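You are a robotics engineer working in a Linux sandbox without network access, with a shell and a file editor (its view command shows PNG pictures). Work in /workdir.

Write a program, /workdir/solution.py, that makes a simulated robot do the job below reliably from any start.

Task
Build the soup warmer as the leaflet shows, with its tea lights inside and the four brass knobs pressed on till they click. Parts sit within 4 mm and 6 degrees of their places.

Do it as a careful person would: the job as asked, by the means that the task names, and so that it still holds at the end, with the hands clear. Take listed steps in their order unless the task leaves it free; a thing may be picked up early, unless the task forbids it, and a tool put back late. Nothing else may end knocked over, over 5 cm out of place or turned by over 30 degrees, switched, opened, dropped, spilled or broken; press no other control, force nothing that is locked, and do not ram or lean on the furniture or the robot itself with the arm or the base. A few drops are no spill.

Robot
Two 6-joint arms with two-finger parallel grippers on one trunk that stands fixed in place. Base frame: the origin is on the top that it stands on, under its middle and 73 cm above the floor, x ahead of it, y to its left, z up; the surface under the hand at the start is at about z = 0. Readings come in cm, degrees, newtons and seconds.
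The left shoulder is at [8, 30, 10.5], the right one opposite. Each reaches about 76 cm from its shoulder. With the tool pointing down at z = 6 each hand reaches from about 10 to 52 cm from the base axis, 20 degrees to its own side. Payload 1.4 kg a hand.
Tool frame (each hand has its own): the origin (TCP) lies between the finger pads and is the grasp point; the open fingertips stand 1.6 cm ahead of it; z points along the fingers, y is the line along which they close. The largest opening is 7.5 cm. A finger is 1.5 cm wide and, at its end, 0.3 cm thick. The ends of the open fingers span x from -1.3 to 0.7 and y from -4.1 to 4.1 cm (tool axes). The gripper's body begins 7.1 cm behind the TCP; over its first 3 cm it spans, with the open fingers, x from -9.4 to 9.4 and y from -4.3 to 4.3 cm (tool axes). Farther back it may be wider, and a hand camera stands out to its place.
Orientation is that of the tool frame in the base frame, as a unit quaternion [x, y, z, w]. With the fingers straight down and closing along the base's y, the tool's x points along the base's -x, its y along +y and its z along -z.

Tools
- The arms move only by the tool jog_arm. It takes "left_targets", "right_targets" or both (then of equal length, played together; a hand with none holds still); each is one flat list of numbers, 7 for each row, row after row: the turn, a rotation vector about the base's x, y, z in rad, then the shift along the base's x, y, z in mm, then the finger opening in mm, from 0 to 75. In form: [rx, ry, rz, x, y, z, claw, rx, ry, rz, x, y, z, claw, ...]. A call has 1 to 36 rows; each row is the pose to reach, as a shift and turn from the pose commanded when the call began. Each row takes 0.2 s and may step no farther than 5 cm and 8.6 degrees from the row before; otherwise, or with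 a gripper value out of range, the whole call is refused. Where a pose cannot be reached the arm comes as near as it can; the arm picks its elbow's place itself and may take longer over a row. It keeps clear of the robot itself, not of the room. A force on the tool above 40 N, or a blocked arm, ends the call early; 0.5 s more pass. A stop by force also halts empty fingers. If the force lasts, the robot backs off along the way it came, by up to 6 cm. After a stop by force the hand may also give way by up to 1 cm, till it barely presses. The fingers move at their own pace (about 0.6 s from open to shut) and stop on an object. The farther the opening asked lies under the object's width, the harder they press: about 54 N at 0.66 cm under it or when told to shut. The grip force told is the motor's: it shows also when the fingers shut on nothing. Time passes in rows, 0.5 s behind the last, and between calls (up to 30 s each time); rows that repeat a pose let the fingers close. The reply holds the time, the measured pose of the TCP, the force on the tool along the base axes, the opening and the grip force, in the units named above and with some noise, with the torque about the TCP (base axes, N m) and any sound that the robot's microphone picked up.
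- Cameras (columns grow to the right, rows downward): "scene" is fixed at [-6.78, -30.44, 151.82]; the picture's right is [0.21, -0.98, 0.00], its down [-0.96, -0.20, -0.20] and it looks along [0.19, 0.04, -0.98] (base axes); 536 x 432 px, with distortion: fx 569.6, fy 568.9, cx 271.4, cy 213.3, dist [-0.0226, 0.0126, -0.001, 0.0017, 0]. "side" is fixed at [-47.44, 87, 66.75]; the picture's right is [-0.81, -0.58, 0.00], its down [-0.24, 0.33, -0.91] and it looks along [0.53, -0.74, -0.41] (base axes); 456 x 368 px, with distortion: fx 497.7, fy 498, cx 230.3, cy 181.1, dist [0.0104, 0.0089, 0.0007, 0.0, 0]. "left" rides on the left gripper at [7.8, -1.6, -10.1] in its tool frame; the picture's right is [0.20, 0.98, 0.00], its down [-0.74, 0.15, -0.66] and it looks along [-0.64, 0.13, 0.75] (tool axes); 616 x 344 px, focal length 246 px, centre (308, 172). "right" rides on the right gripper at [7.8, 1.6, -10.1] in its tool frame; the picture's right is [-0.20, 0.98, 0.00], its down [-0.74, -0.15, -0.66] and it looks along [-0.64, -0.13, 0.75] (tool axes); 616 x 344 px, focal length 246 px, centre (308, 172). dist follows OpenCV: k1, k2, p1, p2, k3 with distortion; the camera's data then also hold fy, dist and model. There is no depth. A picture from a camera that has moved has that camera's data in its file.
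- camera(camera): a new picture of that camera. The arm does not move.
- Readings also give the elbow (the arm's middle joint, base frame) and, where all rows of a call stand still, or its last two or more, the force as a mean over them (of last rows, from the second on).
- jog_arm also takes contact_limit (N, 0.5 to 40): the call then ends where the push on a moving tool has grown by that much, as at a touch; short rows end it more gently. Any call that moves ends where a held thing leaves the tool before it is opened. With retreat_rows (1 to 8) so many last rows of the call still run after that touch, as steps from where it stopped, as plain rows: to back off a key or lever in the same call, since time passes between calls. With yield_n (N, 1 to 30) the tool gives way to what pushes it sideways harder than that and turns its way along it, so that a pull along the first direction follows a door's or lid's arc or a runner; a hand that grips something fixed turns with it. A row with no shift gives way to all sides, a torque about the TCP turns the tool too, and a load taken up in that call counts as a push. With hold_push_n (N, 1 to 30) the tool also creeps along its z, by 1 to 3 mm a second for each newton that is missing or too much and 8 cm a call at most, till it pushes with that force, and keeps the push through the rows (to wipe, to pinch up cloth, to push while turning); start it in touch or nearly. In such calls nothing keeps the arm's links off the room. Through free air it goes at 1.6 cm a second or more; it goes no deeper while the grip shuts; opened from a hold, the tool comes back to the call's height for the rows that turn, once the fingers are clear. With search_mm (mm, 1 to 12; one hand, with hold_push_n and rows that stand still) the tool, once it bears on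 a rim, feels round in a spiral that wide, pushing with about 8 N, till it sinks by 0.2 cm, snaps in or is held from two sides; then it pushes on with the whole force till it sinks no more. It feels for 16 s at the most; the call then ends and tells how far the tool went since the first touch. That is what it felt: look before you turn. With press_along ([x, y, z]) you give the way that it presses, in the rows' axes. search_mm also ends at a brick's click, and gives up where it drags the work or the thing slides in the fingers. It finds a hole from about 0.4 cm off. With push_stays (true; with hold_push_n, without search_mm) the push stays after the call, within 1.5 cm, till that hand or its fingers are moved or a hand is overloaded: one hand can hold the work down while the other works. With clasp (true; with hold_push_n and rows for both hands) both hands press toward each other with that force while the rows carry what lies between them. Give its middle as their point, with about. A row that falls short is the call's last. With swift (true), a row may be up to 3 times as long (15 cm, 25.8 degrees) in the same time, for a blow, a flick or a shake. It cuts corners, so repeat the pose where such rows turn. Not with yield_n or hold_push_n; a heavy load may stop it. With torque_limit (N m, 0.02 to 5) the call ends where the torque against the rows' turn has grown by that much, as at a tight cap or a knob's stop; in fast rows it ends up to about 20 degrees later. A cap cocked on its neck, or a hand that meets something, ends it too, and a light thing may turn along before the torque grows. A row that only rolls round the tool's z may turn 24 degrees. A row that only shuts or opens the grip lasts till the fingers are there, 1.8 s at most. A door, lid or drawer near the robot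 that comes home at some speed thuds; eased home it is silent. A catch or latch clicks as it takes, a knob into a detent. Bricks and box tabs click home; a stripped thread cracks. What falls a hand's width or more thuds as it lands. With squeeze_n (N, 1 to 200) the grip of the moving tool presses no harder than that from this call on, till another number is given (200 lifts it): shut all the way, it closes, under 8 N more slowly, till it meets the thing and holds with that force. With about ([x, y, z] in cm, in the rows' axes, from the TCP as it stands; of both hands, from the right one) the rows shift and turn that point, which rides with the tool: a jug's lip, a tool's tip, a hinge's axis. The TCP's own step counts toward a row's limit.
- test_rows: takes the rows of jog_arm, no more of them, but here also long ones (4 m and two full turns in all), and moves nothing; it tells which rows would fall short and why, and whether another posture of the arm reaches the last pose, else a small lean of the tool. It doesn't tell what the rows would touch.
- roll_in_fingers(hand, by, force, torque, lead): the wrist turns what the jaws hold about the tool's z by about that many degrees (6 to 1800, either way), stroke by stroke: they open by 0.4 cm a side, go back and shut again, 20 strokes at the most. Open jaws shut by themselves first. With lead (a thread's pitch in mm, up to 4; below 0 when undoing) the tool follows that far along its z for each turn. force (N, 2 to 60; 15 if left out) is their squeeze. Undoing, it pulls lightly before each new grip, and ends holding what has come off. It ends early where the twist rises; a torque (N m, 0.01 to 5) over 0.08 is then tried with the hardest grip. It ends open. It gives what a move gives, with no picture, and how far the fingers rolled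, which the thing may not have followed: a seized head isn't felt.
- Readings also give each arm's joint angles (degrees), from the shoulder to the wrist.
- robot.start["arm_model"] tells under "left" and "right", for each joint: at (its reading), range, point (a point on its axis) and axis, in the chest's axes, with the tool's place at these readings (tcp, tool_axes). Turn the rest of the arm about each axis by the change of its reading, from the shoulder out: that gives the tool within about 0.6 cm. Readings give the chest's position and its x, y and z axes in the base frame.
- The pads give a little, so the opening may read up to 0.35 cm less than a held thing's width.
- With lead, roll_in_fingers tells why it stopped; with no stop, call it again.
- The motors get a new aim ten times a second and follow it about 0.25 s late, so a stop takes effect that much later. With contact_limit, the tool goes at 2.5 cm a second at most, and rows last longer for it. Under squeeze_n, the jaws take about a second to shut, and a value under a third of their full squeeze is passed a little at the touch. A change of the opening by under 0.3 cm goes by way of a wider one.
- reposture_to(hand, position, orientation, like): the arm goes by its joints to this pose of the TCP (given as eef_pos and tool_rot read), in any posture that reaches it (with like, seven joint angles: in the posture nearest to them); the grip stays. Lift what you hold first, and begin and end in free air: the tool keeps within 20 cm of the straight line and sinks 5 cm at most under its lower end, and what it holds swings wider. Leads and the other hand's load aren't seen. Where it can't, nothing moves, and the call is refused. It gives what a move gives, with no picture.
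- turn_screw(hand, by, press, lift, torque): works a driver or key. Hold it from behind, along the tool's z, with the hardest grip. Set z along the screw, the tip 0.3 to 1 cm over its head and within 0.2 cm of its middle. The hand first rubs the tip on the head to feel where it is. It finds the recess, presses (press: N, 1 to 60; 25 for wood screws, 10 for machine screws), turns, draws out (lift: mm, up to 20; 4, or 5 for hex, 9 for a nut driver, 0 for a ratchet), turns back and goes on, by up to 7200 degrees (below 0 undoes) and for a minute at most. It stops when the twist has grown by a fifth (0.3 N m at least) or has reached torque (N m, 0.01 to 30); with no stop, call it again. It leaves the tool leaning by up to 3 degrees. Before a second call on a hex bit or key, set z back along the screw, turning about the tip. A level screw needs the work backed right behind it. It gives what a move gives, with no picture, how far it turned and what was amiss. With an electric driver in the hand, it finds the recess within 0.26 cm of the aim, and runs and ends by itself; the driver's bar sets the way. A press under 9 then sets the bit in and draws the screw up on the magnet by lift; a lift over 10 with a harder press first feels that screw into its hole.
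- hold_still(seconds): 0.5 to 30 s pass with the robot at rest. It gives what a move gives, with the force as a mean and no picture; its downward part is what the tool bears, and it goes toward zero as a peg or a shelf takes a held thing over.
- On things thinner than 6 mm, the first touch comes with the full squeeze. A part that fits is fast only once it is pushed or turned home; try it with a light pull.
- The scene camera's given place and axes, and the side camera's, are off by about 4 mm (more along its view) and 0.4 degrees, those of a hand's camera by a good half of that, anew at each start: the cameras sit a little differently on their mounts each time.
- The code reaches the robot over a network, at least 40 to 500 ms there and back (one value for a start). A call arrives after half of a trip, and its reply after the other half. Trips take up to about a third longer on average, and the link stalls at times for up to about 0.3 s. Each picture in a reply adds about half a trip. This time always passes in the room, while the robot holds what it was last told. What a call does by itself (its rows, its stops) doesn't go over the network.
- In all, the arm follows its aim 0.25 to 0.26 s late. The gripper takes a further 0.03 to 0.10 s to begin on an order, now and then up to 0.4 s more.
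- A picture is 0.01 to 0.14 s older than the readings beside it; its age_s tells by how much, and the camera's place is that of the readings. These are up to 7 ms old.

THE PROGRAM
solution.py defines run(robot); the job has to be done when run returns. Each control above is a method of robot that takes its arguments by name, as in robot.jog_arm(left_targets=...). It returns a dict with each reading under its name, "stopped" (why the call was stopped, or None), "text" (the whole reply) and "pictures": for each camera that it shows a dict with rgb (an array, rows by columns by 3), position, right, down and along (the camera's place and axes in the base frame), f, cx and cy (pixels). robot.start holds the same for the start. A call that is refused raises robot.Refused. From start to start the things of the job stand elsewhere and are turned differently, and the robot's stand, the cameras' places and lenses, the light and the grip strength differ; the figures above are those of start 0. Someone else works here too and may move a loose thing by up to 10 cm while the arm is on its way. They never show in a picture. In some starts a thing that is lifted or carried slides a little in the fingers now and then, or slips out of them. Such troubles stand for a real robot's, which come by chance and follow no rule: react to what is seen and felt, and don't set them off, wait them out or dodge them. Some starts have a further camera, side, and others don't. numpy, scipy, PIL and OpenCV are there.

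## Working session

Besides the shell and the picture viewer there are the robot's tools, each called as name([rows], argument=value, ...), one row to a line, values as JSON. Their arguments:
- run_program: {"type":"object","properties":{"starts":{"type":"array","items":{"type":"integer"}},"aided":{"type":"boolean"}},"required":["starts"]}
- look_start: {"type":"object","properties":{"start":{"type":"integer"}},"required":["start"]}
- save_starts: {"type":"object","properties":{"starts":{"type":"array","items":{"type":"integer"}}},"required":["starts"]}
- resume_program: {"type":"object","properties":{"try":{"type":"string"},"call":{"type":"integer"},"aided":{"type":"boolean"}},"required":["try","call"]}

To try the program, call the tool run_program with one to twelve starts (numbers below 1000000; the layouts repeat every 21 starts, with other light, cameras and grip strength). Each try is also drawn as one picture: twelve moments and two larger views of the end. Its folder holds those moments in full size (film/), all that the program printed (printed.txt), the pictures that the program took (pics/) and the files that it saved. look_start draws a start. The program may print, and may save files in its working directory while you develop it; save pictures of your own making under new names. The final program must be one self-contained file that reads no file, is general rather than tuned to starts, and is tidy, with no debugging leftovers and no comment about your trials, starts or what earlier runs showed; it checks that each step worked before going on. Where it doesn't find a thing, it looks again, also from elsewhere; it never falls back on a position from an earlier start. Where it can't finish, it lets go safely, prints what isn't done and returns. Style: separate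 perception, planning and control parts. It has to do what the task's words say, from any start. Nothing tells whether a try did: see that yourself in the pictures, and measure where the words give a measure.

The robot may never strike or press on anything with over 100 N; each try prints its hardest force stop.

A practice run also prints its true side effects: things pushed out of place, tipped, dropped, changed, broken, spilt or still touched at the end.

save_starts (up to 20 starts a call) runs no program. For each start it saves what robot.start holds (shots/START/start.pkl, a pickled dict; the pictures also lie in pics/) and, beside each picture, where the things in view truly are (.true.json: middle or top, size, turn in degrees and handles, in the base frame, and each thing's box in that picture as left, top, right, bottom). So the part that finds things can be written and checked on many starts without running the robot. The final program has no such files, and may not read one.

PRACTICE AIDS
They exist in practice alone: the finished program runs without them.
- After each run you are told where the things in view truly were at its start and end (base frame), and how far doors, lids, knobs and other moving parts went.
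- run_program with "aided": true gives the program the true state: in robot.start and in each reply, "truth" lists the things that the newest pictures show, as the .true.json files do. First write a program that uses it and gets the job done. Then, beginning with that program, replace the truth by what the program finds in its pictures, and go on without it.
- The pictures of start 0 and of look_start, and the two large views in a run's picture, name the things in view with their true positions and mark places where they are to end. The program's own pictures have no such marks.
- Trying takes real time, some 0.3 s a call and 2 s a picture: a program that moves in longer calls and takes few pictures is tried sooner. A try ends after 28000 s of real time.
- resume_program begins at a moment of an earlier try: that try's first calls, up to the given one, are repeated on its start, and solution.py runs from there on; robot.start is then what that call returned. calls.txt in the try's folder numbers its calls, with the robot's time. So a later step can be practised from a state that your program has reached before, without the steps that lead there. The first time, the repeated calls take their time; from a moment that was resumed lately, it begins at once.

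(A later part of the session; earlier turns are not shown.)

```bash
cd /workdir && cat mk.sh && wc -l src/*.py && awk 'length>120{print FILENAME":"FNR":"$0}' src/*.py
```

```text
#!/bin/bash
cd /workdir; cat src/*.py > solution.py; [ "$1" = final ] || cat devlayer.py $1 >> solution.py; python3 -m py_compile solution.py && python3 -m pyflakes solution.py 2>/dev/null | head
   137 src/10_geometry.py
   186 src/20_shapes.py
   177 src/25_parts.py
   147 src/30_views.py
   311 src/40_survey.py
   232 src/50_kinematics.py
   351 src/60_planning.py
   151 src/70_control.py
   518 src/80_job.py
  2210 total
src/20_shapes.py:19:        self.drums, self.marks, self.spacing, self.glance, self.rounding = list(drums), list(marks), spacing, glance, rounding
src/20_shapes.py:150:        super().__init__([block((half, 0.25, 2.8), look="white")], marks=marks, spacing=0.25, glance=0.08, rounding=0.12)
src/20_shapes.py:152:        self.red = np.any([np.linalg.norm((carry(each, (self.face - (x, 0.25, 0))[:, [0, 2, 1]]) - (1, 0, 0)) / petal, axis=1) < 1
src/25_parts.py:14:        boxes.append(((sx * (PIN_X + x0), sy * (PIN_Y + y0), 1.66), (sx * (PIN_X + x1), sy * (PIN_Y + y1), POST_TOP), "dark"))
src/25_parts.py:44:KEEP_OUT = Shape([((-90, -99, 0), (90, TABLE_LOW[1], 99), ""), ((-90, TABLE_HIGH[1] + 9, 0), (90, 120, 18), "")], spacing=99)
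src/25_parts.py:54:Gate = namedtuple("Gate", "height capture", defaults=[(0.18, 0.18)])   # over the seat; how far off in x and y a part passes
src/25_parts.py:55:Socket = namedtuple("Socket", "shape depth trust")   # what takes a part, how far under its seat, and how much a sight of it counts
src/25_parts.py:101:              grips([(0, 0, 0.45)], 1.1, ANY_PITCHES), 3.8, 5.8, 25, (Gate(1.3),), drop=0.8, play=0.2, socket=Socket(CUP, 0.4, 1))
src/25_parts.py:109:             grips([(0, 0, 0.25), (0, 0, 0.55)], 0.95, ANY_PITCHES), 2.16, 3.8, 200, (Gate(1.15),), socket=Socket(PIN, 0.65, 0.5))
src/25_parts.py:152:        return Assembly([(BASE, pose())] + snug, ("white", "stripe")), others + [(t.kind.shape, t.frame) for t in self.loose]
src/30_views.py:134:        slopes, offsets, found = zip(*(view.edges(shape, shifted(frame, shift), reach, hiders) for view, shift in zip(views, shifts)))
src/40_survey.py:32:    total, weight = (cv2.filter2D(layer, -1, stencil, borderType=cv2.BORDER_CONSTANT) for layer in (values * seen, seen))
src/40_survey.py:57:        scores.append(np.nan_to_num(mean_under(values, seen, inside, 0.6) - mean_under(values, seen, round_it, 0.5), nan=-9))
src/40_survey.py:77:            cv2.warpAffine(values, np.c_[np.eye(2), -way[1::-1] * radius / CELL], values.shape[::-1], borderValue=np.nan)
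src/40_survey.py:114:                self.blends[kind] = np.where(np.isnan(old), new, np.where(np.isnan(new), old, old + trust * (new - old)))
src/40_survey.py:159:                room = min(shape.distance(carry(inverse(other), frame[None, :3, 3]))[0] for shape, other in world.furnishings())
src/40_survey.py:161:                if room > 0.4 * kind.shape.high[0] and misses < 2 and len(world.of_kind(kind)) < len(world.empty_seats(kind)):
src/40_survey.py:221:    world.loose += [Thing(LONG_TILES if half > 7 else SHORT_TILES, rack @ pose((x, y, 0))) for x, y, half in RACK_PLACES]
src/40_survey.py:265:    found = fit(socket.shape, base @ drawn, [view], (0.2, 0.2, 0.02, 0.01, 0.01, 0.01), 5, hiders + [(kind.shape, part)])
src/40_survey.py:276:        guess = shifted(pinch, -rise(tool) * sag) @ pose(rotation=turn([0, swing * DEG, 0])) @ inverse(pinch) @ tool @ held
src/40_survey.py:287:    fits = [(0, fit(shape, tool @ held, [view], (0.12, 0.05, 0.12, 0.6, 1.5, 0.6), 5, hiders, pinch)), (5, slipped(0, 0))]
src/50_kinematics.py:7:FINGER_TIP = np.array([(0.95, 0, 1.3), (0.5, 0, 1.6), (-0.4, 0, 1.45), (-1.7, 0, -0.45), (-3.0, 0, -2.2), (1.2, 0, -1.9),
src/50_kinematics.py:34:        points = np.vstack([np.linspace(a, b, 2 * count + 1)[1::2] for a, b, count in zip(corners, corners[1:], self.COUNTS)])
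src/50_kinematics.py:207:            errors += [weight @ gap(base, frame) for weight, frame in zip(weights, self.forward(joints)[0] @ self.mount @ seen)]
src/60_planning.py:6:Miss = namedtuple("Miss", "aim place sight gate")   # where a part was aimed and stuck, and the line of sight, in its seat's frame
src/60_planning.py:40:        shortfall = np.nan_to_num(limb.solve(feet @ up @ tool_grips)[:, 3], nan=math.pi) - limb.chain.limits[3, 1] + 6 * DEG
src/60_planning.py:91:            least[close] = np.minimum(least[close], ball_gaps(centres[close, ::-2], radii[::-2], resting[0], sizes) - 2.5)
src/60_planning.py:118:        """A cost for each of some ways, given as a stack of tool poses for each stage; endless if one cannot be gone."""
src/60_planning.py:128:            room = np.c_[self.clearance(hand, joints, balls, without), 0.5 * self.bar_distances(hand, joints) - 2.5].min(1)
src/60_planning.py:223:            costs[able] += self.rate(hand, stages(pairs[0][able], pairs[1][able]), hand_balls(hand, opening), without=without)
src/60_planning.py:253:                        moves.append(Move(total[best], hand, thing, kind, kind.grips[best], frames[best], places[best], index))
src/60_planning.py:280:        """Moves that put a round thing on a free spot, one spot after another. A cup in a tight place is held by its rim."""
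src/60_planning.py:294:                    moves.append(Move(total[best], hand, thing, kind, tool_grips[best], frames[usable][best], places[best], None))
src/60_planning.py:311:        costs = self.rate(move.hand, [tools, raised(tools, HOVER)], hand_balls(move.hand, kind.opening), without=move.thing)
src/60_planning.py:326:            onward = self.detour(Thing(thing.kind, pointed(move.place, unit(move.place[:3, 2] * (1, 1, 0)))), indices, False)
src/70_control.py:73:            reply = self.robot.test_rows(**self.targets([gap(self.told, tool) for tool in self.limb.chain.forward(postures)[0]]))
src/80_job.py:20:            self.travel(self.active, self.planner.rests[self.active.hand], hand_balls(self.active.hand, self.active.opening))
src/80_job.py:74:            costs = costs + 4 * np.exp(-(np.linalg.norm(unit(eyes - target) - unit(eyes[best] - target), axis=1) / 0.5) ** 2)
src/80_job.py:157:                level = (found.frame if leaning else resting(kind, found.frame[:3, 3], found.frame[:3, :3], world))[2, 3]
src/80_job.py:199:            tours = (crew.tour(hand, target, (20, 14, 9), target + circle(6) * 4 + UP, 1) for hand in crew.hands_by_distance(target))
src/80_job.py:261:        self.crew.travel(arm, arm.limb.solve(hover)[0], hand_balls(arm.hand, kind.opening), arm.limb.solve(guess @ move.grip))
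src/80_job.py:298:        base = refit_base(view, world, [(KNOB, world.base @ load.seat)] * (load.kind is KNOBS) + [(load.kind.shape, part)])
src/80_job.py:516:        missing = [f"{len(builder.world.empty_seats(kind))} x {kind.name}" for kind in BUILD_ORDER if builder.world.empty_seats(kind)]
```

```bash
cd /workdir && cat src/10_geometry.py src/20_shapes.py src/25_parts.py
```

```text
"""Builds the soup warmer: cups, tea lights, tiles, grate and knobs, in the leaflet's order."""

import contextlib
import copy
import itertools
import math
import re
from collections import namedtuple
from dataclasses import dataclass, field, replace

import cv2
import numpy as np
from scipy.linalg import block_diag
from scipy.sparse.csgraph import dijkstra
from scipy.spatial.transform import Rotation

# =====================================================================================
# GEOMETRY: poses are 4 x 4 matrices, lengths are cm, angles are radians
# =====================================================================================

DEG = math.pi / 180
UP = np.array([0.0, 0.0, 1.0])
HANDS = ("left", "right")
CORNERS = list(itertools.product((-1, 1), repeat=2))


def other_hand(hand):
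    return HANDS[hand == "left"]


def turn(vector):
    """Rotation matrix of a rotation vector."""
    return cv2.Rodrigues(np.asarray(vector, float))[0]


def turn_vector(rotation):
    """Rotation vector of a rotation matrix."""
    r = rotation
    axis = np.array([r[2, 1] - r[1, 2], r[0, 2] - r[2, 0], r[1, 0] - r[0, 1]]) / 2
    sine, cosine = math.sqrt(axis @ axis), (r[0, 0] + r[1, 1] + r[2, 2] - 1) / 2
    if cosine < -0.99:
        return Rotation.from_matrix(r).as_rotvec()
    return axis * (math.atan2(sine, cosine) / sine) if sine > 1e-9 else axis


def pose(place=(0, 0, 0), rotation=None, yaw=None):
    out = np.eye(4)
    out[:3, 3] = place
    if rotation is not None:
        out[:3, :3] = rotation
    if yaw is not None:
        out[:3, :3] = turn([0, 0, yaw]) @ out[:3, :3]
    return out


def inverse(frame):
    return pose(-frame[:3, :3].T @ frame[:3, 3], frame[:3, :3].T)


def carry(frame, points):
    """Points given in a frame, expressed in that frame's parent."""
    return np.asarray(points) @ frame[:3, :3].T + frame[:3, 3]


def nudged(frame, step):
    """The frame shifted by step[:3] and turned by step[3:] about its origin, in its parent's axes."""
    return pose(frame[:3, 3] + step[:3], turn(step[3:]) @ frame[:3, :3])


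def shifted(frame, shift):
    return pose(frame[:3, 3] + shift, frame[:3, :3])


def gap(start, end):
    """The step for which nudged(start, step) is end."""
    return np.r_[end[:3, 3] - start[:3, 3], turn_vector(end[:3, :3] @ start[:3, :3].T)]


def norm(vector):
    return float(np.linalg.norm(vector))


def apart(one, other):
    """Distance between two frames as seen from above."""
    return norm(one[:2, 3] - other[:2, 3])


def unit(vectors):
    vectors = np.asarray(vectors, float)
    return vectors / np.maximum(np.linalg.norm(vectors, axis=-1, keepdims=True), 1e-9)


def wrap(angle, period=2 * math.pi):
    return (angle + period / 2) % period - period / 2


def yaw_of(frame):
    return math.atan2(frame[1, 0], frame[0, 0])


def angle_between(a, b):
    return math.acos(max(-1.0, min(1.0, float(np.dot(a, b)))))


def tilt_of(frame):
    """Angle between a frame's z and the vertical."""
    return angle_between(frame[:3, 2], UP)


def pointed(frame, axis):
    """The frame turned about its origin, by the shortest way, until its z lies along axis."""
    pivot = np.cross(frame[:3, 2], axis)
    pivot = unit(pivot) if norm(pivot) > 1e-6 else frame[:3, 0]
    return nudged(frame, np.r_[0, 0, 0, pivot * angle_between(frame[:3, 2], axis)])


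def axis_turns(axis, angles):
    """A stack of rotations about the x (0), y (1) or z (2) axis."""
    a, b = (axis + 1) % 3, (axis + 2) % 3
    out = np.zeros((len(angles), 3, 3))
    out[:, axis, axis] = 1
    out[:, a, a] = out[:, b, b] = np.cos(angles)
    out[:, b, a], out[:, a, b] = np.sin(angles), -np.sin(angles)
    return out


def tool_rotation(heading, pitch):
    """Fingers down, camera looking along heading, fingertips swung that way by pitch."""
    return turn([0, 0, heading]) @ turn([0, -pitch, 0]) @ np.diag([-1.0, 1.0, -1.0])


def circle(count):
    """Unit vectors evenly spread round the z axis."""
    angles = np.arange(count) * 2 * math.pi / count
    return np.c_[np.cos(angles), np.sin(angles), np.zeros(count)]


Mark = namedtuple("Mark", "points outward facing look")   # an outline drawn on a face


def rim(radius, z, side, look, x=0, y=0):
    """A circle on a face that points up (side 1) or down."""
    radial = circle(max(16, round(radius * 42)))
    return Mark(radial * radius + (x, y, z), radial, side * UP, look)


class Shape:
    """A rigid thing made of boxes (low, high, look) and upright drums (x, y, radius, low, high, look).

    A look names the colour cue by which a solid or a mark stands out from what lies round it. Marks show
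    on faces that are seen at an angle whose sine is over glance. The boxes' edges have the radius rounding.
    """

    def __init__(self, boxes=(), drums=(), marks=(), spacing=0.3, glance=0.2, rounding=0):
        boxes = [(np.minimum(a, b), np.maximum(a, b), look) for a, b, look in boxes]
        self.drums, self.marks, self.spacing, self.glance, self.rounding = list(drums), list(marks), spacing, glance, rounding
        self.lows, self.highs = (np.array([box[i] for box in boxes], float).reshape(-1, 3) for i in (0, 1))
        self.looks = np.array([solid[-1] for solid in boxes + self.drums])
        parts = [edge for box in boxes for edge in self._box_edges(*box)]
        for x, y, radius, low, high, look in self.drums:
            parts += [self._circle(x, y, radius, z, side, look) for z, side in ((low, -1), (high, 1))]
        self.creases = [np.concatenate(column) for column in zip(*parts)]
        self.skin = self.creases[0]
        self.low, self.high, self.radius = self.skin.min(0), self.skin.max(0), np.linalg.norm(self.skin, axis=1).max()

    def _box_edges(self, low, high, look):
        for along, a, b in ((0, 1, 2), (1, 2, 0), (2, 0, 1)):
            count = max(2, round((high[along] - low[along]) / self.spacing))
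            for side_a, side_b in CORNERS:
                points, tangents, face_a, face_b = np.zeros((4, count, 3))
                points[:, along], tangents[:, along] = np.linspace(low[along], high[along], 2 * count + 1)[1::2], 1
                points[:, a], face_a[:, a] = (high if side_a > 0 else low)[a], side_a
                points[:, b], face_b[:, b] = (high if side_b > 0 else low)[b], side_b
                yield points, tangents, face_a, face_b, np.full(count, look, "U8")

    def _circle(self, x, y, radius, z, side, look):
        radial = circle(max(16, round(2 * math.pi * radius / self.spacing)))
        return (radial * radius + (x, y, z), np.cross(UP, radial), radial, np.tile(side * UP, (len(radial), 1)),
                np.full(len(radial), look, "U8"))

    def bottom(self, frame):
        """The height of the lowest point when the shape is at a pose."""
        return carry(frame, self.skin)[:, 2].min()

    def distance(self, points):
        """Distance of points from the surface, below zero inside."""
        least = np.full(len(points), np.inf)
        outside = [np.maximum(low - points, points - high) for low, high in zip(self.lows, self.highs)]
        for x, y, radius, low, high, _ in self.drums:
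            outside.append(np.c_[np.hypot(points[:, 0] - x, points[:, 1] - y) - radius,
                                 np.maximum(low - points[:, 2], points[:, 2] - high)])
        for beyond in outside:
            worst, beyond = beyond.max(1), np.maximum(beyond, 0)
            least = np.minimum(least, np.where(worst < 0, worst, np.sqrt(np.einsum("ij,ij->i", beyond, beyond))))
        return least

    def spans(self, eye, rays):
        """For each ray and solid, where along the ray it enters and leaves (enters > leaves on a miss)."""
        rays = np.where(np.abs(rays) < 1e-9, 1e-9, rays)
        enters, leaves = -np.inf, np.inf
        for i in range(3):
            a, b = ((ends[:, i] - eye[i]) / rays[:, i:i + 1] for ends in (self.lows, self.highs))
            enters, leaves = np.maximum(enters, np.minimum(a, b)), np.minimum(leaves, np.maximum(a, b))
        enters, leaves, flat = [enters], [leaves], (rays[:, :2] ** 2).sum(1)
        for x, y, radius, low, high, _ in self.drums:
            offset = np.array([x, y]) - eye[:2]
            middle = rays[:, :2] @ offset / flat
            square = middle ** 2 - (offset @ offset - radius ** 2) / flat
            half = np.where(square > 0, np.sqrt(np.abs(square)), -1e9)
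            a, b = (low - eye[2]) / rays[:, 2], (high - eye[2]) / rays[:, 2]
            enters.append(np.maximum(middle - half, np.minimum(a, b))[:, None])
            leaves.append(np.minimum(middle + half, np.maximum(a, b))[:, None])
        return np.hstack(enters), np.hstack(leaves)

    def hides(self, eye, points, slack=0.08):
        """Which points cannot be seen from eye because of this shape."""
        rays = points - eye
        enters, leaves = self.spans(eye, rays)
        limit = 1 - slack / np.linalg.norm(rays, axis=1, keepdims=True)
        return ((enters < leaves) & (enters > 0) & (enters < limit)).any(1)

    def silhouette(self, eye, pixel_angle):
        points, tangents, face_a, face_b, looks = self.creases
        keep = (((eye - points) * face_a).sum(1) > 0) != (((eye - points) * face_b).sum(1) > 0)
        parts = [(points[keep], tangents[keep], (face_a + face_b)[keep], looks[keep])]
        for x, y, radius, low, high, look in self.drums:
            distance = math.hypot(eye[0] - x, eye[1] - y)
            for side in (-1, 1) if distance > 1.5 * radius else ():
                angle = math.atan2(eye[1] - y, eye[0] - x) + side * math.acos(radius / distance)
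                radial = np.array([math.cos(angle), math.sin(angle), 0])
                heights = np.linspace(low, high, max(7, round((high - low) / self.spacing)))[1:-1, None]
                parts.append((radial * radius + (x, y, 0) + heights * UP, np.tile(UP, (len(heights), 1)),
                              np.tile(radial, (len(heights), 1)), np.full(len(heights), look, "U8")))
        points, tangents, outward, looks = (np.concatenate(column) for column in zip(*parts))
        across = unit(np.cross(tangents, points - eye))
        across *= np.sign((across * outward).sum(1, keepdims=True))
        beside = points + across * 2 * pixel_angle * np.linalg.norm(points - eye, axis=1, keepdims=True)
        enters, leaves = self.spans(eye, beside - eye)
        alike = (looks[:, None] == self.looks[None]) | (enters < 0.98)
        keep = ~((enters < leaves) & (leaves > 0) & alike).any(1) & (looks != "")
        keep[keep] = ~self.hides(eye, points[keep])
        return (points + self.rounding * (across - outward))[keep], tangents[keep], across[keep], looks[keep]

    def outline(self, eye, pixel_angle):
        """Points on the edges seen from eye, with their tangents, outward directions and looks."""
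        parts = [self.silhouette(eye, pixel_angle)]
        for points, outward, facing, look in self.marks:
            if unit(eye - points.mean(0)) @ facing > self.glance:
                parts.append((points, np.cross(facing, outward), outward, np.full(len(points), look, "U8")))
        return [np.concatenate(column) for column in zip(*parts)]


class Lathe(Shape):
    """A convex thing turned about its z axis, given as rings (radius, z)."""

    def __init__(self, rings, look, marks, spacing=0.15):
        radii, heights = np.transpose(rings)
        super().__init__((), [(0, 0, radii.max(), heights.min(), heights.max(), look)], marks, spacing)
        self.skin = np.vstack([circle(72) * radius + z * UP for radius, z in rings])

    def silhouette(self, eye, pixel_angle):
        seen = carry(inverse(pointed(pose(eye), unit(-eye))), self.skin)
        flat = seen[:, :2] / seen[:, 2:]
        hull = cv2.convexHull((flat * 1000).astype(np.float32), returnPoints=False)[:, 0]
        hull = np.r_[hull, hull[0]]
        run = np.r_[0, np.cumsum(np.linalg.norm(np.diff(flat[hull], axis=0), axis=1))]
        count = round(run[-1] * norm(eye) / self.spacing) if self.looks[0] else 0
        marks = np.arange(count) * run[-1] / max(count, 1)
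        points = np.transpose([np.interp(marks, run, column) for column in self.skin[hull].T])
        tangents = unit(np.diff(self.skin[hull], axis=0))[np.searchsorted(run, marks, "right") - 1]
        return points, tangents, unit(points), np.full(count, self.looks[0], "U8")


class Tile(Shape):
    """A white slab with two stripes and a row of six-petalled red flowers on either face."""

    def __init__(self, half, flowers):
        petal, tips = np.array([0.82, 0.39, 1]), circle(12)[[10, 11, 0, 1, 2]]
        turns = [pose(yaw=i * 60 * DEG) for i in range(6)]
        rims, normals = (np.vstack([carry(each, part) for each in turns])[:, [0, 2, 1]]
                         for part in (tips * petal + (1, 0, 0), unit(tips / petal)))
        line, marks = np.outer(np.arange(0.5 - half, half, 0.5), (1, 0, 0)), []
        for face in np.array([(0, -1, 0), (0, 1, 0)]):
            marks += [Mark(rims + face / 4 + (x, 0, 0), normals, face, "red") for x in flowers]
            marks += [Mark(line + face / 4 + UP * (2.37 * level + 0.09 * edge), 0 * line + edge * UP, face, "stripe")
                      for level, edge in CORNERS]
        super().__init__([block((half, 0.25, 2.8), look="white")], marks=marks, spacing=0.25, glance=0.08, rounding=0.12)
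        self.face = np.mgrid[0.3 - half:half - 0.3:0.22, 0.25:1, -2.1:2.2:0.3].reshape(3, -1).T
        self.red = np.any([np.linalg.norm((carry(each, (self.face - (x, 0.25, 0))[:, [0, 2, 1]]) - (1, 0, 0)) / petal, axis=1) < 1
                           for x in flowers for each in turns], axis=0)

    def likeness(self, view, frame, hiders):
        """The correlation between the flowers on the near face and the red in a view."""
        points = carry(frame, self.face * (1, np.sign(carry(inverse(frame), view.eye)[1]), 1))
        seen = view.sees(points, hiders)
        if self.red[seen].sum() < 30:
            return 0
        drawn, shown = self.red[seen], sample(view.cue("red"), view.project(points[None, seen]))[0]
        return unit(drawn - drawn.mean()) @ unit(shown - shown.mean())


class Assembly:
    """Solids (shape, frame) that move as one and hide one another; edges of the faint looks are left out."""

    def __init__(self, members, faint):
        self.members, self.faint = members, faint

    def outline(self, eye, pixel_angle):
        parts = []
        for shape, frame in self.members:
            points, tangents, outward, looks = shape.outline(carry(inverse(frame), eye), pixel_angle)
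            points, seen = carry(frame, points), ~np.isin(looks, self.faint)
            for other, place in self.members:
                if place is not frame:
                    seen[seen] = ~other.hides(carry(inverse(place), eye), carry(inverse(place), points[seen]))
            parts.append((points[seen], tangents[seen] @ frame[:3, :3].T, outward[seen] @ frame[:3, :3].T, looks[seen]))
        return [np.concatenate(column) for column in zip(*parts)]


def block(half, centre=(0, 0, 0), look=""):
    return np.subtract(centre, half), np.add(centre, half), look


# =====================================================================================
# THE KIT AND ITS SURROUNDINGS: a part's frame lies at its middle, the base's on the table
# =====================================================================================

PIN_X, PIN_Y, CUP_XS = 10.0, 5.5, (0, -6, 6)
PLATE_TOP, POST_TOP, PIN_TOP, BOARD_TOP = 1.8, 7.8, 9.6, 0.9


def base_shape(grooved):
    boxes = [((-11.43, -6.93, 0.77 if grooved else 0), (11.43, 6.93, 1.66), "dark")]
    walls = [(-.4, .86, -.4, .86), (-.86, -.4, .35, .86), (-.86, -.4, -.86, -.35), (.35, .86, -.86, -.4),
             (-.86, -.35, -.86, -.4)] if grooved else [(-.86, .86, -.86, .86)]
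    for (sx, sy), (x0, x1, y0, y1) in itertools.product(CORNERS, walls):
        boxes.append(((sx * (PIN_X + x0), sy * (PIN_Y + y0), 1.66), (sx * (PIN_X + x1), sy * (PIN_Y + y1), POST_TOP), "dark"))
    pins = [(sx * PIN_X, sy * PIN_Y, 0.39, POST_TOP, 9.51, "brass") for sx, sy in CORNERS]
    return Shape(boxes, pins if grooved else pins + [(x, 0, 2.9, 1.66, 2.25, "") for x in CUP_XS])


def grate_shape():
    boxes = [block((1.3, 1.3, 0.3), (sx * PIN_X, sy * PIN_Y, 0), "iron") for sx, sy in CORNERS]
    boxes += [block((8.7, 0.6, 0.3), (0, y, 0), "iron") for y in (-PIN_Y, PIN_Y)]
    boxes += [block((0.6, 4.2, 0.3), (x, 0, 0), "iron") for x in (-PIN_X, PIN_X)]
    boxes += [block((0.55, 4.9, 0.3), (x, 0, 0), "iron") for x in (-6, -2, 2, 6)]
    return Shape(boxes, marks=[rim(0.5, 0.3, 1, "any", sx * PIN_X, sy * PIN_Y) for sx, sy in CORNERS])


BASE, BASE_HULL, GRATE = base_shape(True), base_shape(False), grate_shape()
CUP = Lathe([(2.4, -0.85), (2.4, 0.85)], "", [rim(2.4, 0.85, 1, "glaze"), rim(2.05, 0.85, 1, "dark")])
LIGHT = Lathe([(1.9, -0.85), (1.9, 0.85)], "", [rim(1.855, 0.82, 1, "iron")])
KNOB = Lathe([(1.04, -0.82), (1.08, 0.33), (0.88, 0.82)], "brass",
             [rim(0.45, -0.82, -1, "dark"), rim(1.04, -0.82, -1, "any"), rim(0.88, 0.82, 1, "any")], 0.12)
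PIN = Lathe([(0.39, -0.9), (0.39, 0.78), (0.27, 0.9)], "brass", [], 0.07)
LONG_TILE, SHORT_TILE = Tile(9.5, (-6.87, -2.29, 2.29, 6.87)), Tile(5.0, (-2.22, 2.22))
RACK_PLACES = [(0, 5.4, 9.5), (0, 0, 9.5), (-6.8, -5.8, 5.0), (6.8, -5.8, 5.0)]
RACK = Shape([block((half, 0.25, 2.8), (x, y, 0), "white") for x, y, half in RACK_PLACES], spacing=0.6)
CLIPS = Shape([block((3.5, 0.9, 0.8), (x, y, -2.0)) for x, y, _ in RACK_PLACES], spacing=9)
BOARD = Shape([((-14, -14, 0), (14, 14, BOARD_TOP), "wood")], spacing=0.7)
LEAFLET = Shape([((0, -21, 0), (0.1, 21, 29.7), "white")], spacing=1.0)
LEAFLET_LEAN = turn([0, 30 * DEG, 0])
TRUNK = Shape(drums=[(0, 0, 4.9, 0, 4.5, ""), (0, 0, 3.9, 4.5, 10, "")], spacing=9)
POLE = Shape(drums=[(0, 0, 2.6, 0, 60, ""), (2.2, 0, 8.5, 52, 66, "")], spacing=9)
POLE_FRAME = pose((0, 0, 8), turn([0, -15 * DEG, 0]))
TABLE_LOW, TABLE_HIGH = np.array([-42, -64]), np.array([38, 58])   # from the middle between the boards
KEEP_OUT = Shape([((-90, -99, 0), (90, TABLE_LOW[1], 99), ""), ((-90, TABLE_HIGH[1] + 9, 0), (90, 120, 18), "")], spacing=99)
ARM_FOOT = Shape([((-3.9, -10.6, 0), (4.1, 10.6, 1.0), "")], [(0, 0, 4.0, 0, 7, "")], spacing=9)


def grips(pinches, depth, pitches):
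    """Tool poses in a part's frame that put a point of it between the pads, depth ahead of the TCP."""
    return np.array([pose(pinch, tool_rotation(0, pitch * DEG)) @ pose((-0.2, 0, -depth))
                     for pinch in pinches for pitch in pitches])


Gate = namedtuple("Gate", "height capture", defaults=[(0.18, 0.18)])   # over the seat; how far off in x and y a part passes
Socket = namedtuple("Socket", "shape depth trust")   # what takes a part, how far under its seat, and how much a sight of it counts


@dataclass(eq=False)
class Kind:
    """A sort of part: where it belongs on the base, and how it is held and put there."""

    name: str
    shape: Shape
    seats: list
    grips: np.ndarray
    width: float      # between the pads
    opening: float    # of the fingers as they come down round it
    squeeze: float    # newtons
    gates: tuple      # at which it can catch on what receives it, from the top down
    drop: float = 0   # height over its seat at which it is let go
    play: float = 0   # how far it can shift once it is let go
    lean: float = 0   # by how much its face may lean for each cm that it is over its seat
    socket: Socket = None

    @property
    def entry(self):
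        return self.gates[0].height

    @property
    def hover(self):
        """The height over its seat to which it is carried."""
        return max(self.entry + 1.1, self.gates[-1].height + 2)

    @property
    def round(self):
        return isinstance(self.shape, Lathe)

    @property
    def spins(self):
        """The turns about its upright axis that leave it looking the same."""
        count = 24 if self.round else 2
        return np.array([pose(yaw=2 * math.pi * i / count) for i in range(count)])


PITCHES, ANY_PITCHES = range(-20, 46, 5), range(-60, 61, 5)
TILE_TRAITS = dict(width=0.5, opening=2.2, squeeze=200, lean=0.8 * DEG,
                   gates=(Gate(PIN_TOP - PLATE_TOP - 0.1, (0.22, 0.9)), Gate(POST_TOP - PLATE_TOP, (0.9, 0.13))))
CUPS = Kind("cup", CUP, [pose((x, 0, PLATE_TOP + 0.85)) for x in CUP_XS],
            grips([(0, 0, 0.55)], 1.0, ANY_PITCHES), 4.8, 6.8, 30, (Gate(0.45),))
LIGHTS = Kind("tea light", LIGHT, [pose((x, 0, PLATE_TOP + 1.25)) for x in CUP_XS],
              grips([(0, 0, 0.45)], 1.1, ANY_PITCHES), 3.8, 5.8, 25, (Gate(1.3),), drop=0.8, play=0.2, socket=Socket(CUP, 0.4, 1))
LONG_TILES = Kind("long tile", LONG_TILE, [pose((0, y, PLATE_TOP + 2.8)) for y in (-PIN_Y, PIN_Y)],
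                  grips(itertools.product((-3.8, -5.2), [0], (0.7, 1.5)), 0.5, PITCHES), **TILE_TRAITS)
SHORT_TILES = Kind("short tile", SHORT_TILE, [pose((x, 0, PLATE_TOP + 2.8), yaw=90 * DEG) for x in (-PIN_X, PIN_X)],
                   grips(itertools.product((1.5, 0, -1.5), [0], (0.7, 1.5)), 0.5, range(-20, 56, 5)), **TILE_TRAITS)
GRATES = Kind("grate", GRATE, [pose((0, 0, POST_TOP + 0.3))],
              pose(yaw=90 * DEG) @ grips([(0, 0, 0)], 0.7, PITCHES), 5.1, 6.8, 200, (Gate(PIN_TOP - POST_TOP),))
KNOBS = Kind("knob", KNOB, [pose((sx * PIN_X, sy * PIN_Y, POST_TOP + 1.55)) for sx, sy in CORNERS],
             grips([(0, 0, 0.25), (0, 0, 0.55)], 0.95, ANY_PITCHES), 2.16, 3.8, 200, (Gate(1.15),), socket=Socket(PIN, 0.65, 0.5))
CUPS_BY_RIM = replace(CUPS, grips=grips([(0, -2.22, 0.45), (0, 2.22, 0.45)], 1.0, ANY_PITCHES), width=0.35, opening=2)
TURNING_GRIPS = grips([(0, 0, 0.2), (0, 0, -0.2)], 1.1, range(-180, 180, 5))
BUILD_ORDER = [CUPS, LIGHTS, LONG_TILES, SHORT_TILES, GRATES, KNOBS]


@dataclass(eq=False)
class Thing:
    """A part as last seen. For each hand that has examined it, lifts says how much higher it seemed to that hand."""

    kind: Kind
    frame: np.ndarray
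    lifts: dict = field(default_factory=dict)

    @property
    def examined(self):
        return bool(self.lifts)


class World:
    """What is known to be on the table. Solids are pairs (shape, frame)."""

    def __init__(self, feet):
        self.base, self.boards, self.fixtures, self.loose, self.seated = None, [], [], [], {}
        self.middle = np.array([33.0, 21.0, 0.0])   # until the table is seen, the wall is taken to be close by
        self.body = [(TRUNK, pose()), (POLE, POLE_FRAME)] + [(ARM_FOOT, pose(foot)) for foot in feet]

    def seat(self, kind, index):
        return self.base @ kind.seats[index]

    def empty_seats(self, kind):
        return [index for index in range(len(kind.seats)) if (kind, index) not in self.seated]

    def of_kind(self, kind):
        return [thing for thing in self.loose if thing.kind is kind]

    def built(self):
        return [(kind.shape, self.base @ frame) for (kind, _), frame in self.seated.items()]

    def assembly(self):
        """The base with the parts that sit snugly on it, and the other parts."""
        snug = [(kind.shape, frame) for (kind, _), frame in self.seated.items() if kind not in (CUPS, LIGHTS)]
        others = [solid for solid in self.built() if solid[0] in (CUP, LIGHT)]
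        return Assembly([(BASE, pose())] + snug, ("white", "stripe")), others + [(t.kind.shape, t.frame) for t in self.loose]

    def parts(self, without=None):
        return self.built() + [(thing.kind.shape, thing.frame) for thing in self.loose if thing is not without]

    def furnishings(self, without=None):
        return self.fixtures + self.parts(without) + ([] if self.base is None else [(BASE_HULL, self.base)])

    def hiders(self, without=None):
        return self.body + self.furnishings(without)

    def obstacles(self, without=None):
        return self.furnishings(without) + [(BOARD, frame) for frame in self.boards] + [(KEEP_OUT, pose(self.middle))]

    def on_table(self, points, border):
        local = (points - self.middle)[..., :2]
        return ((local > TABLE_LOW + border) & (local < TABLE_HIGH - border)).all(-1)

    def ground(self, points):
        """Height of the table, a board or the base's plate under points."""
        heights = np.zeros(np.shape(points)[:-1])
        for shape, frame, top in [(BOARD, frame, BOARD_TOP) for frame in self.boards] + [(BASE, self.base, PLATE_TOP)]:
            heights[(abs(carry(inverse(frame), points)[..., :2]) < shape.high[:2]).all(-1)] = top
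        return heights
```

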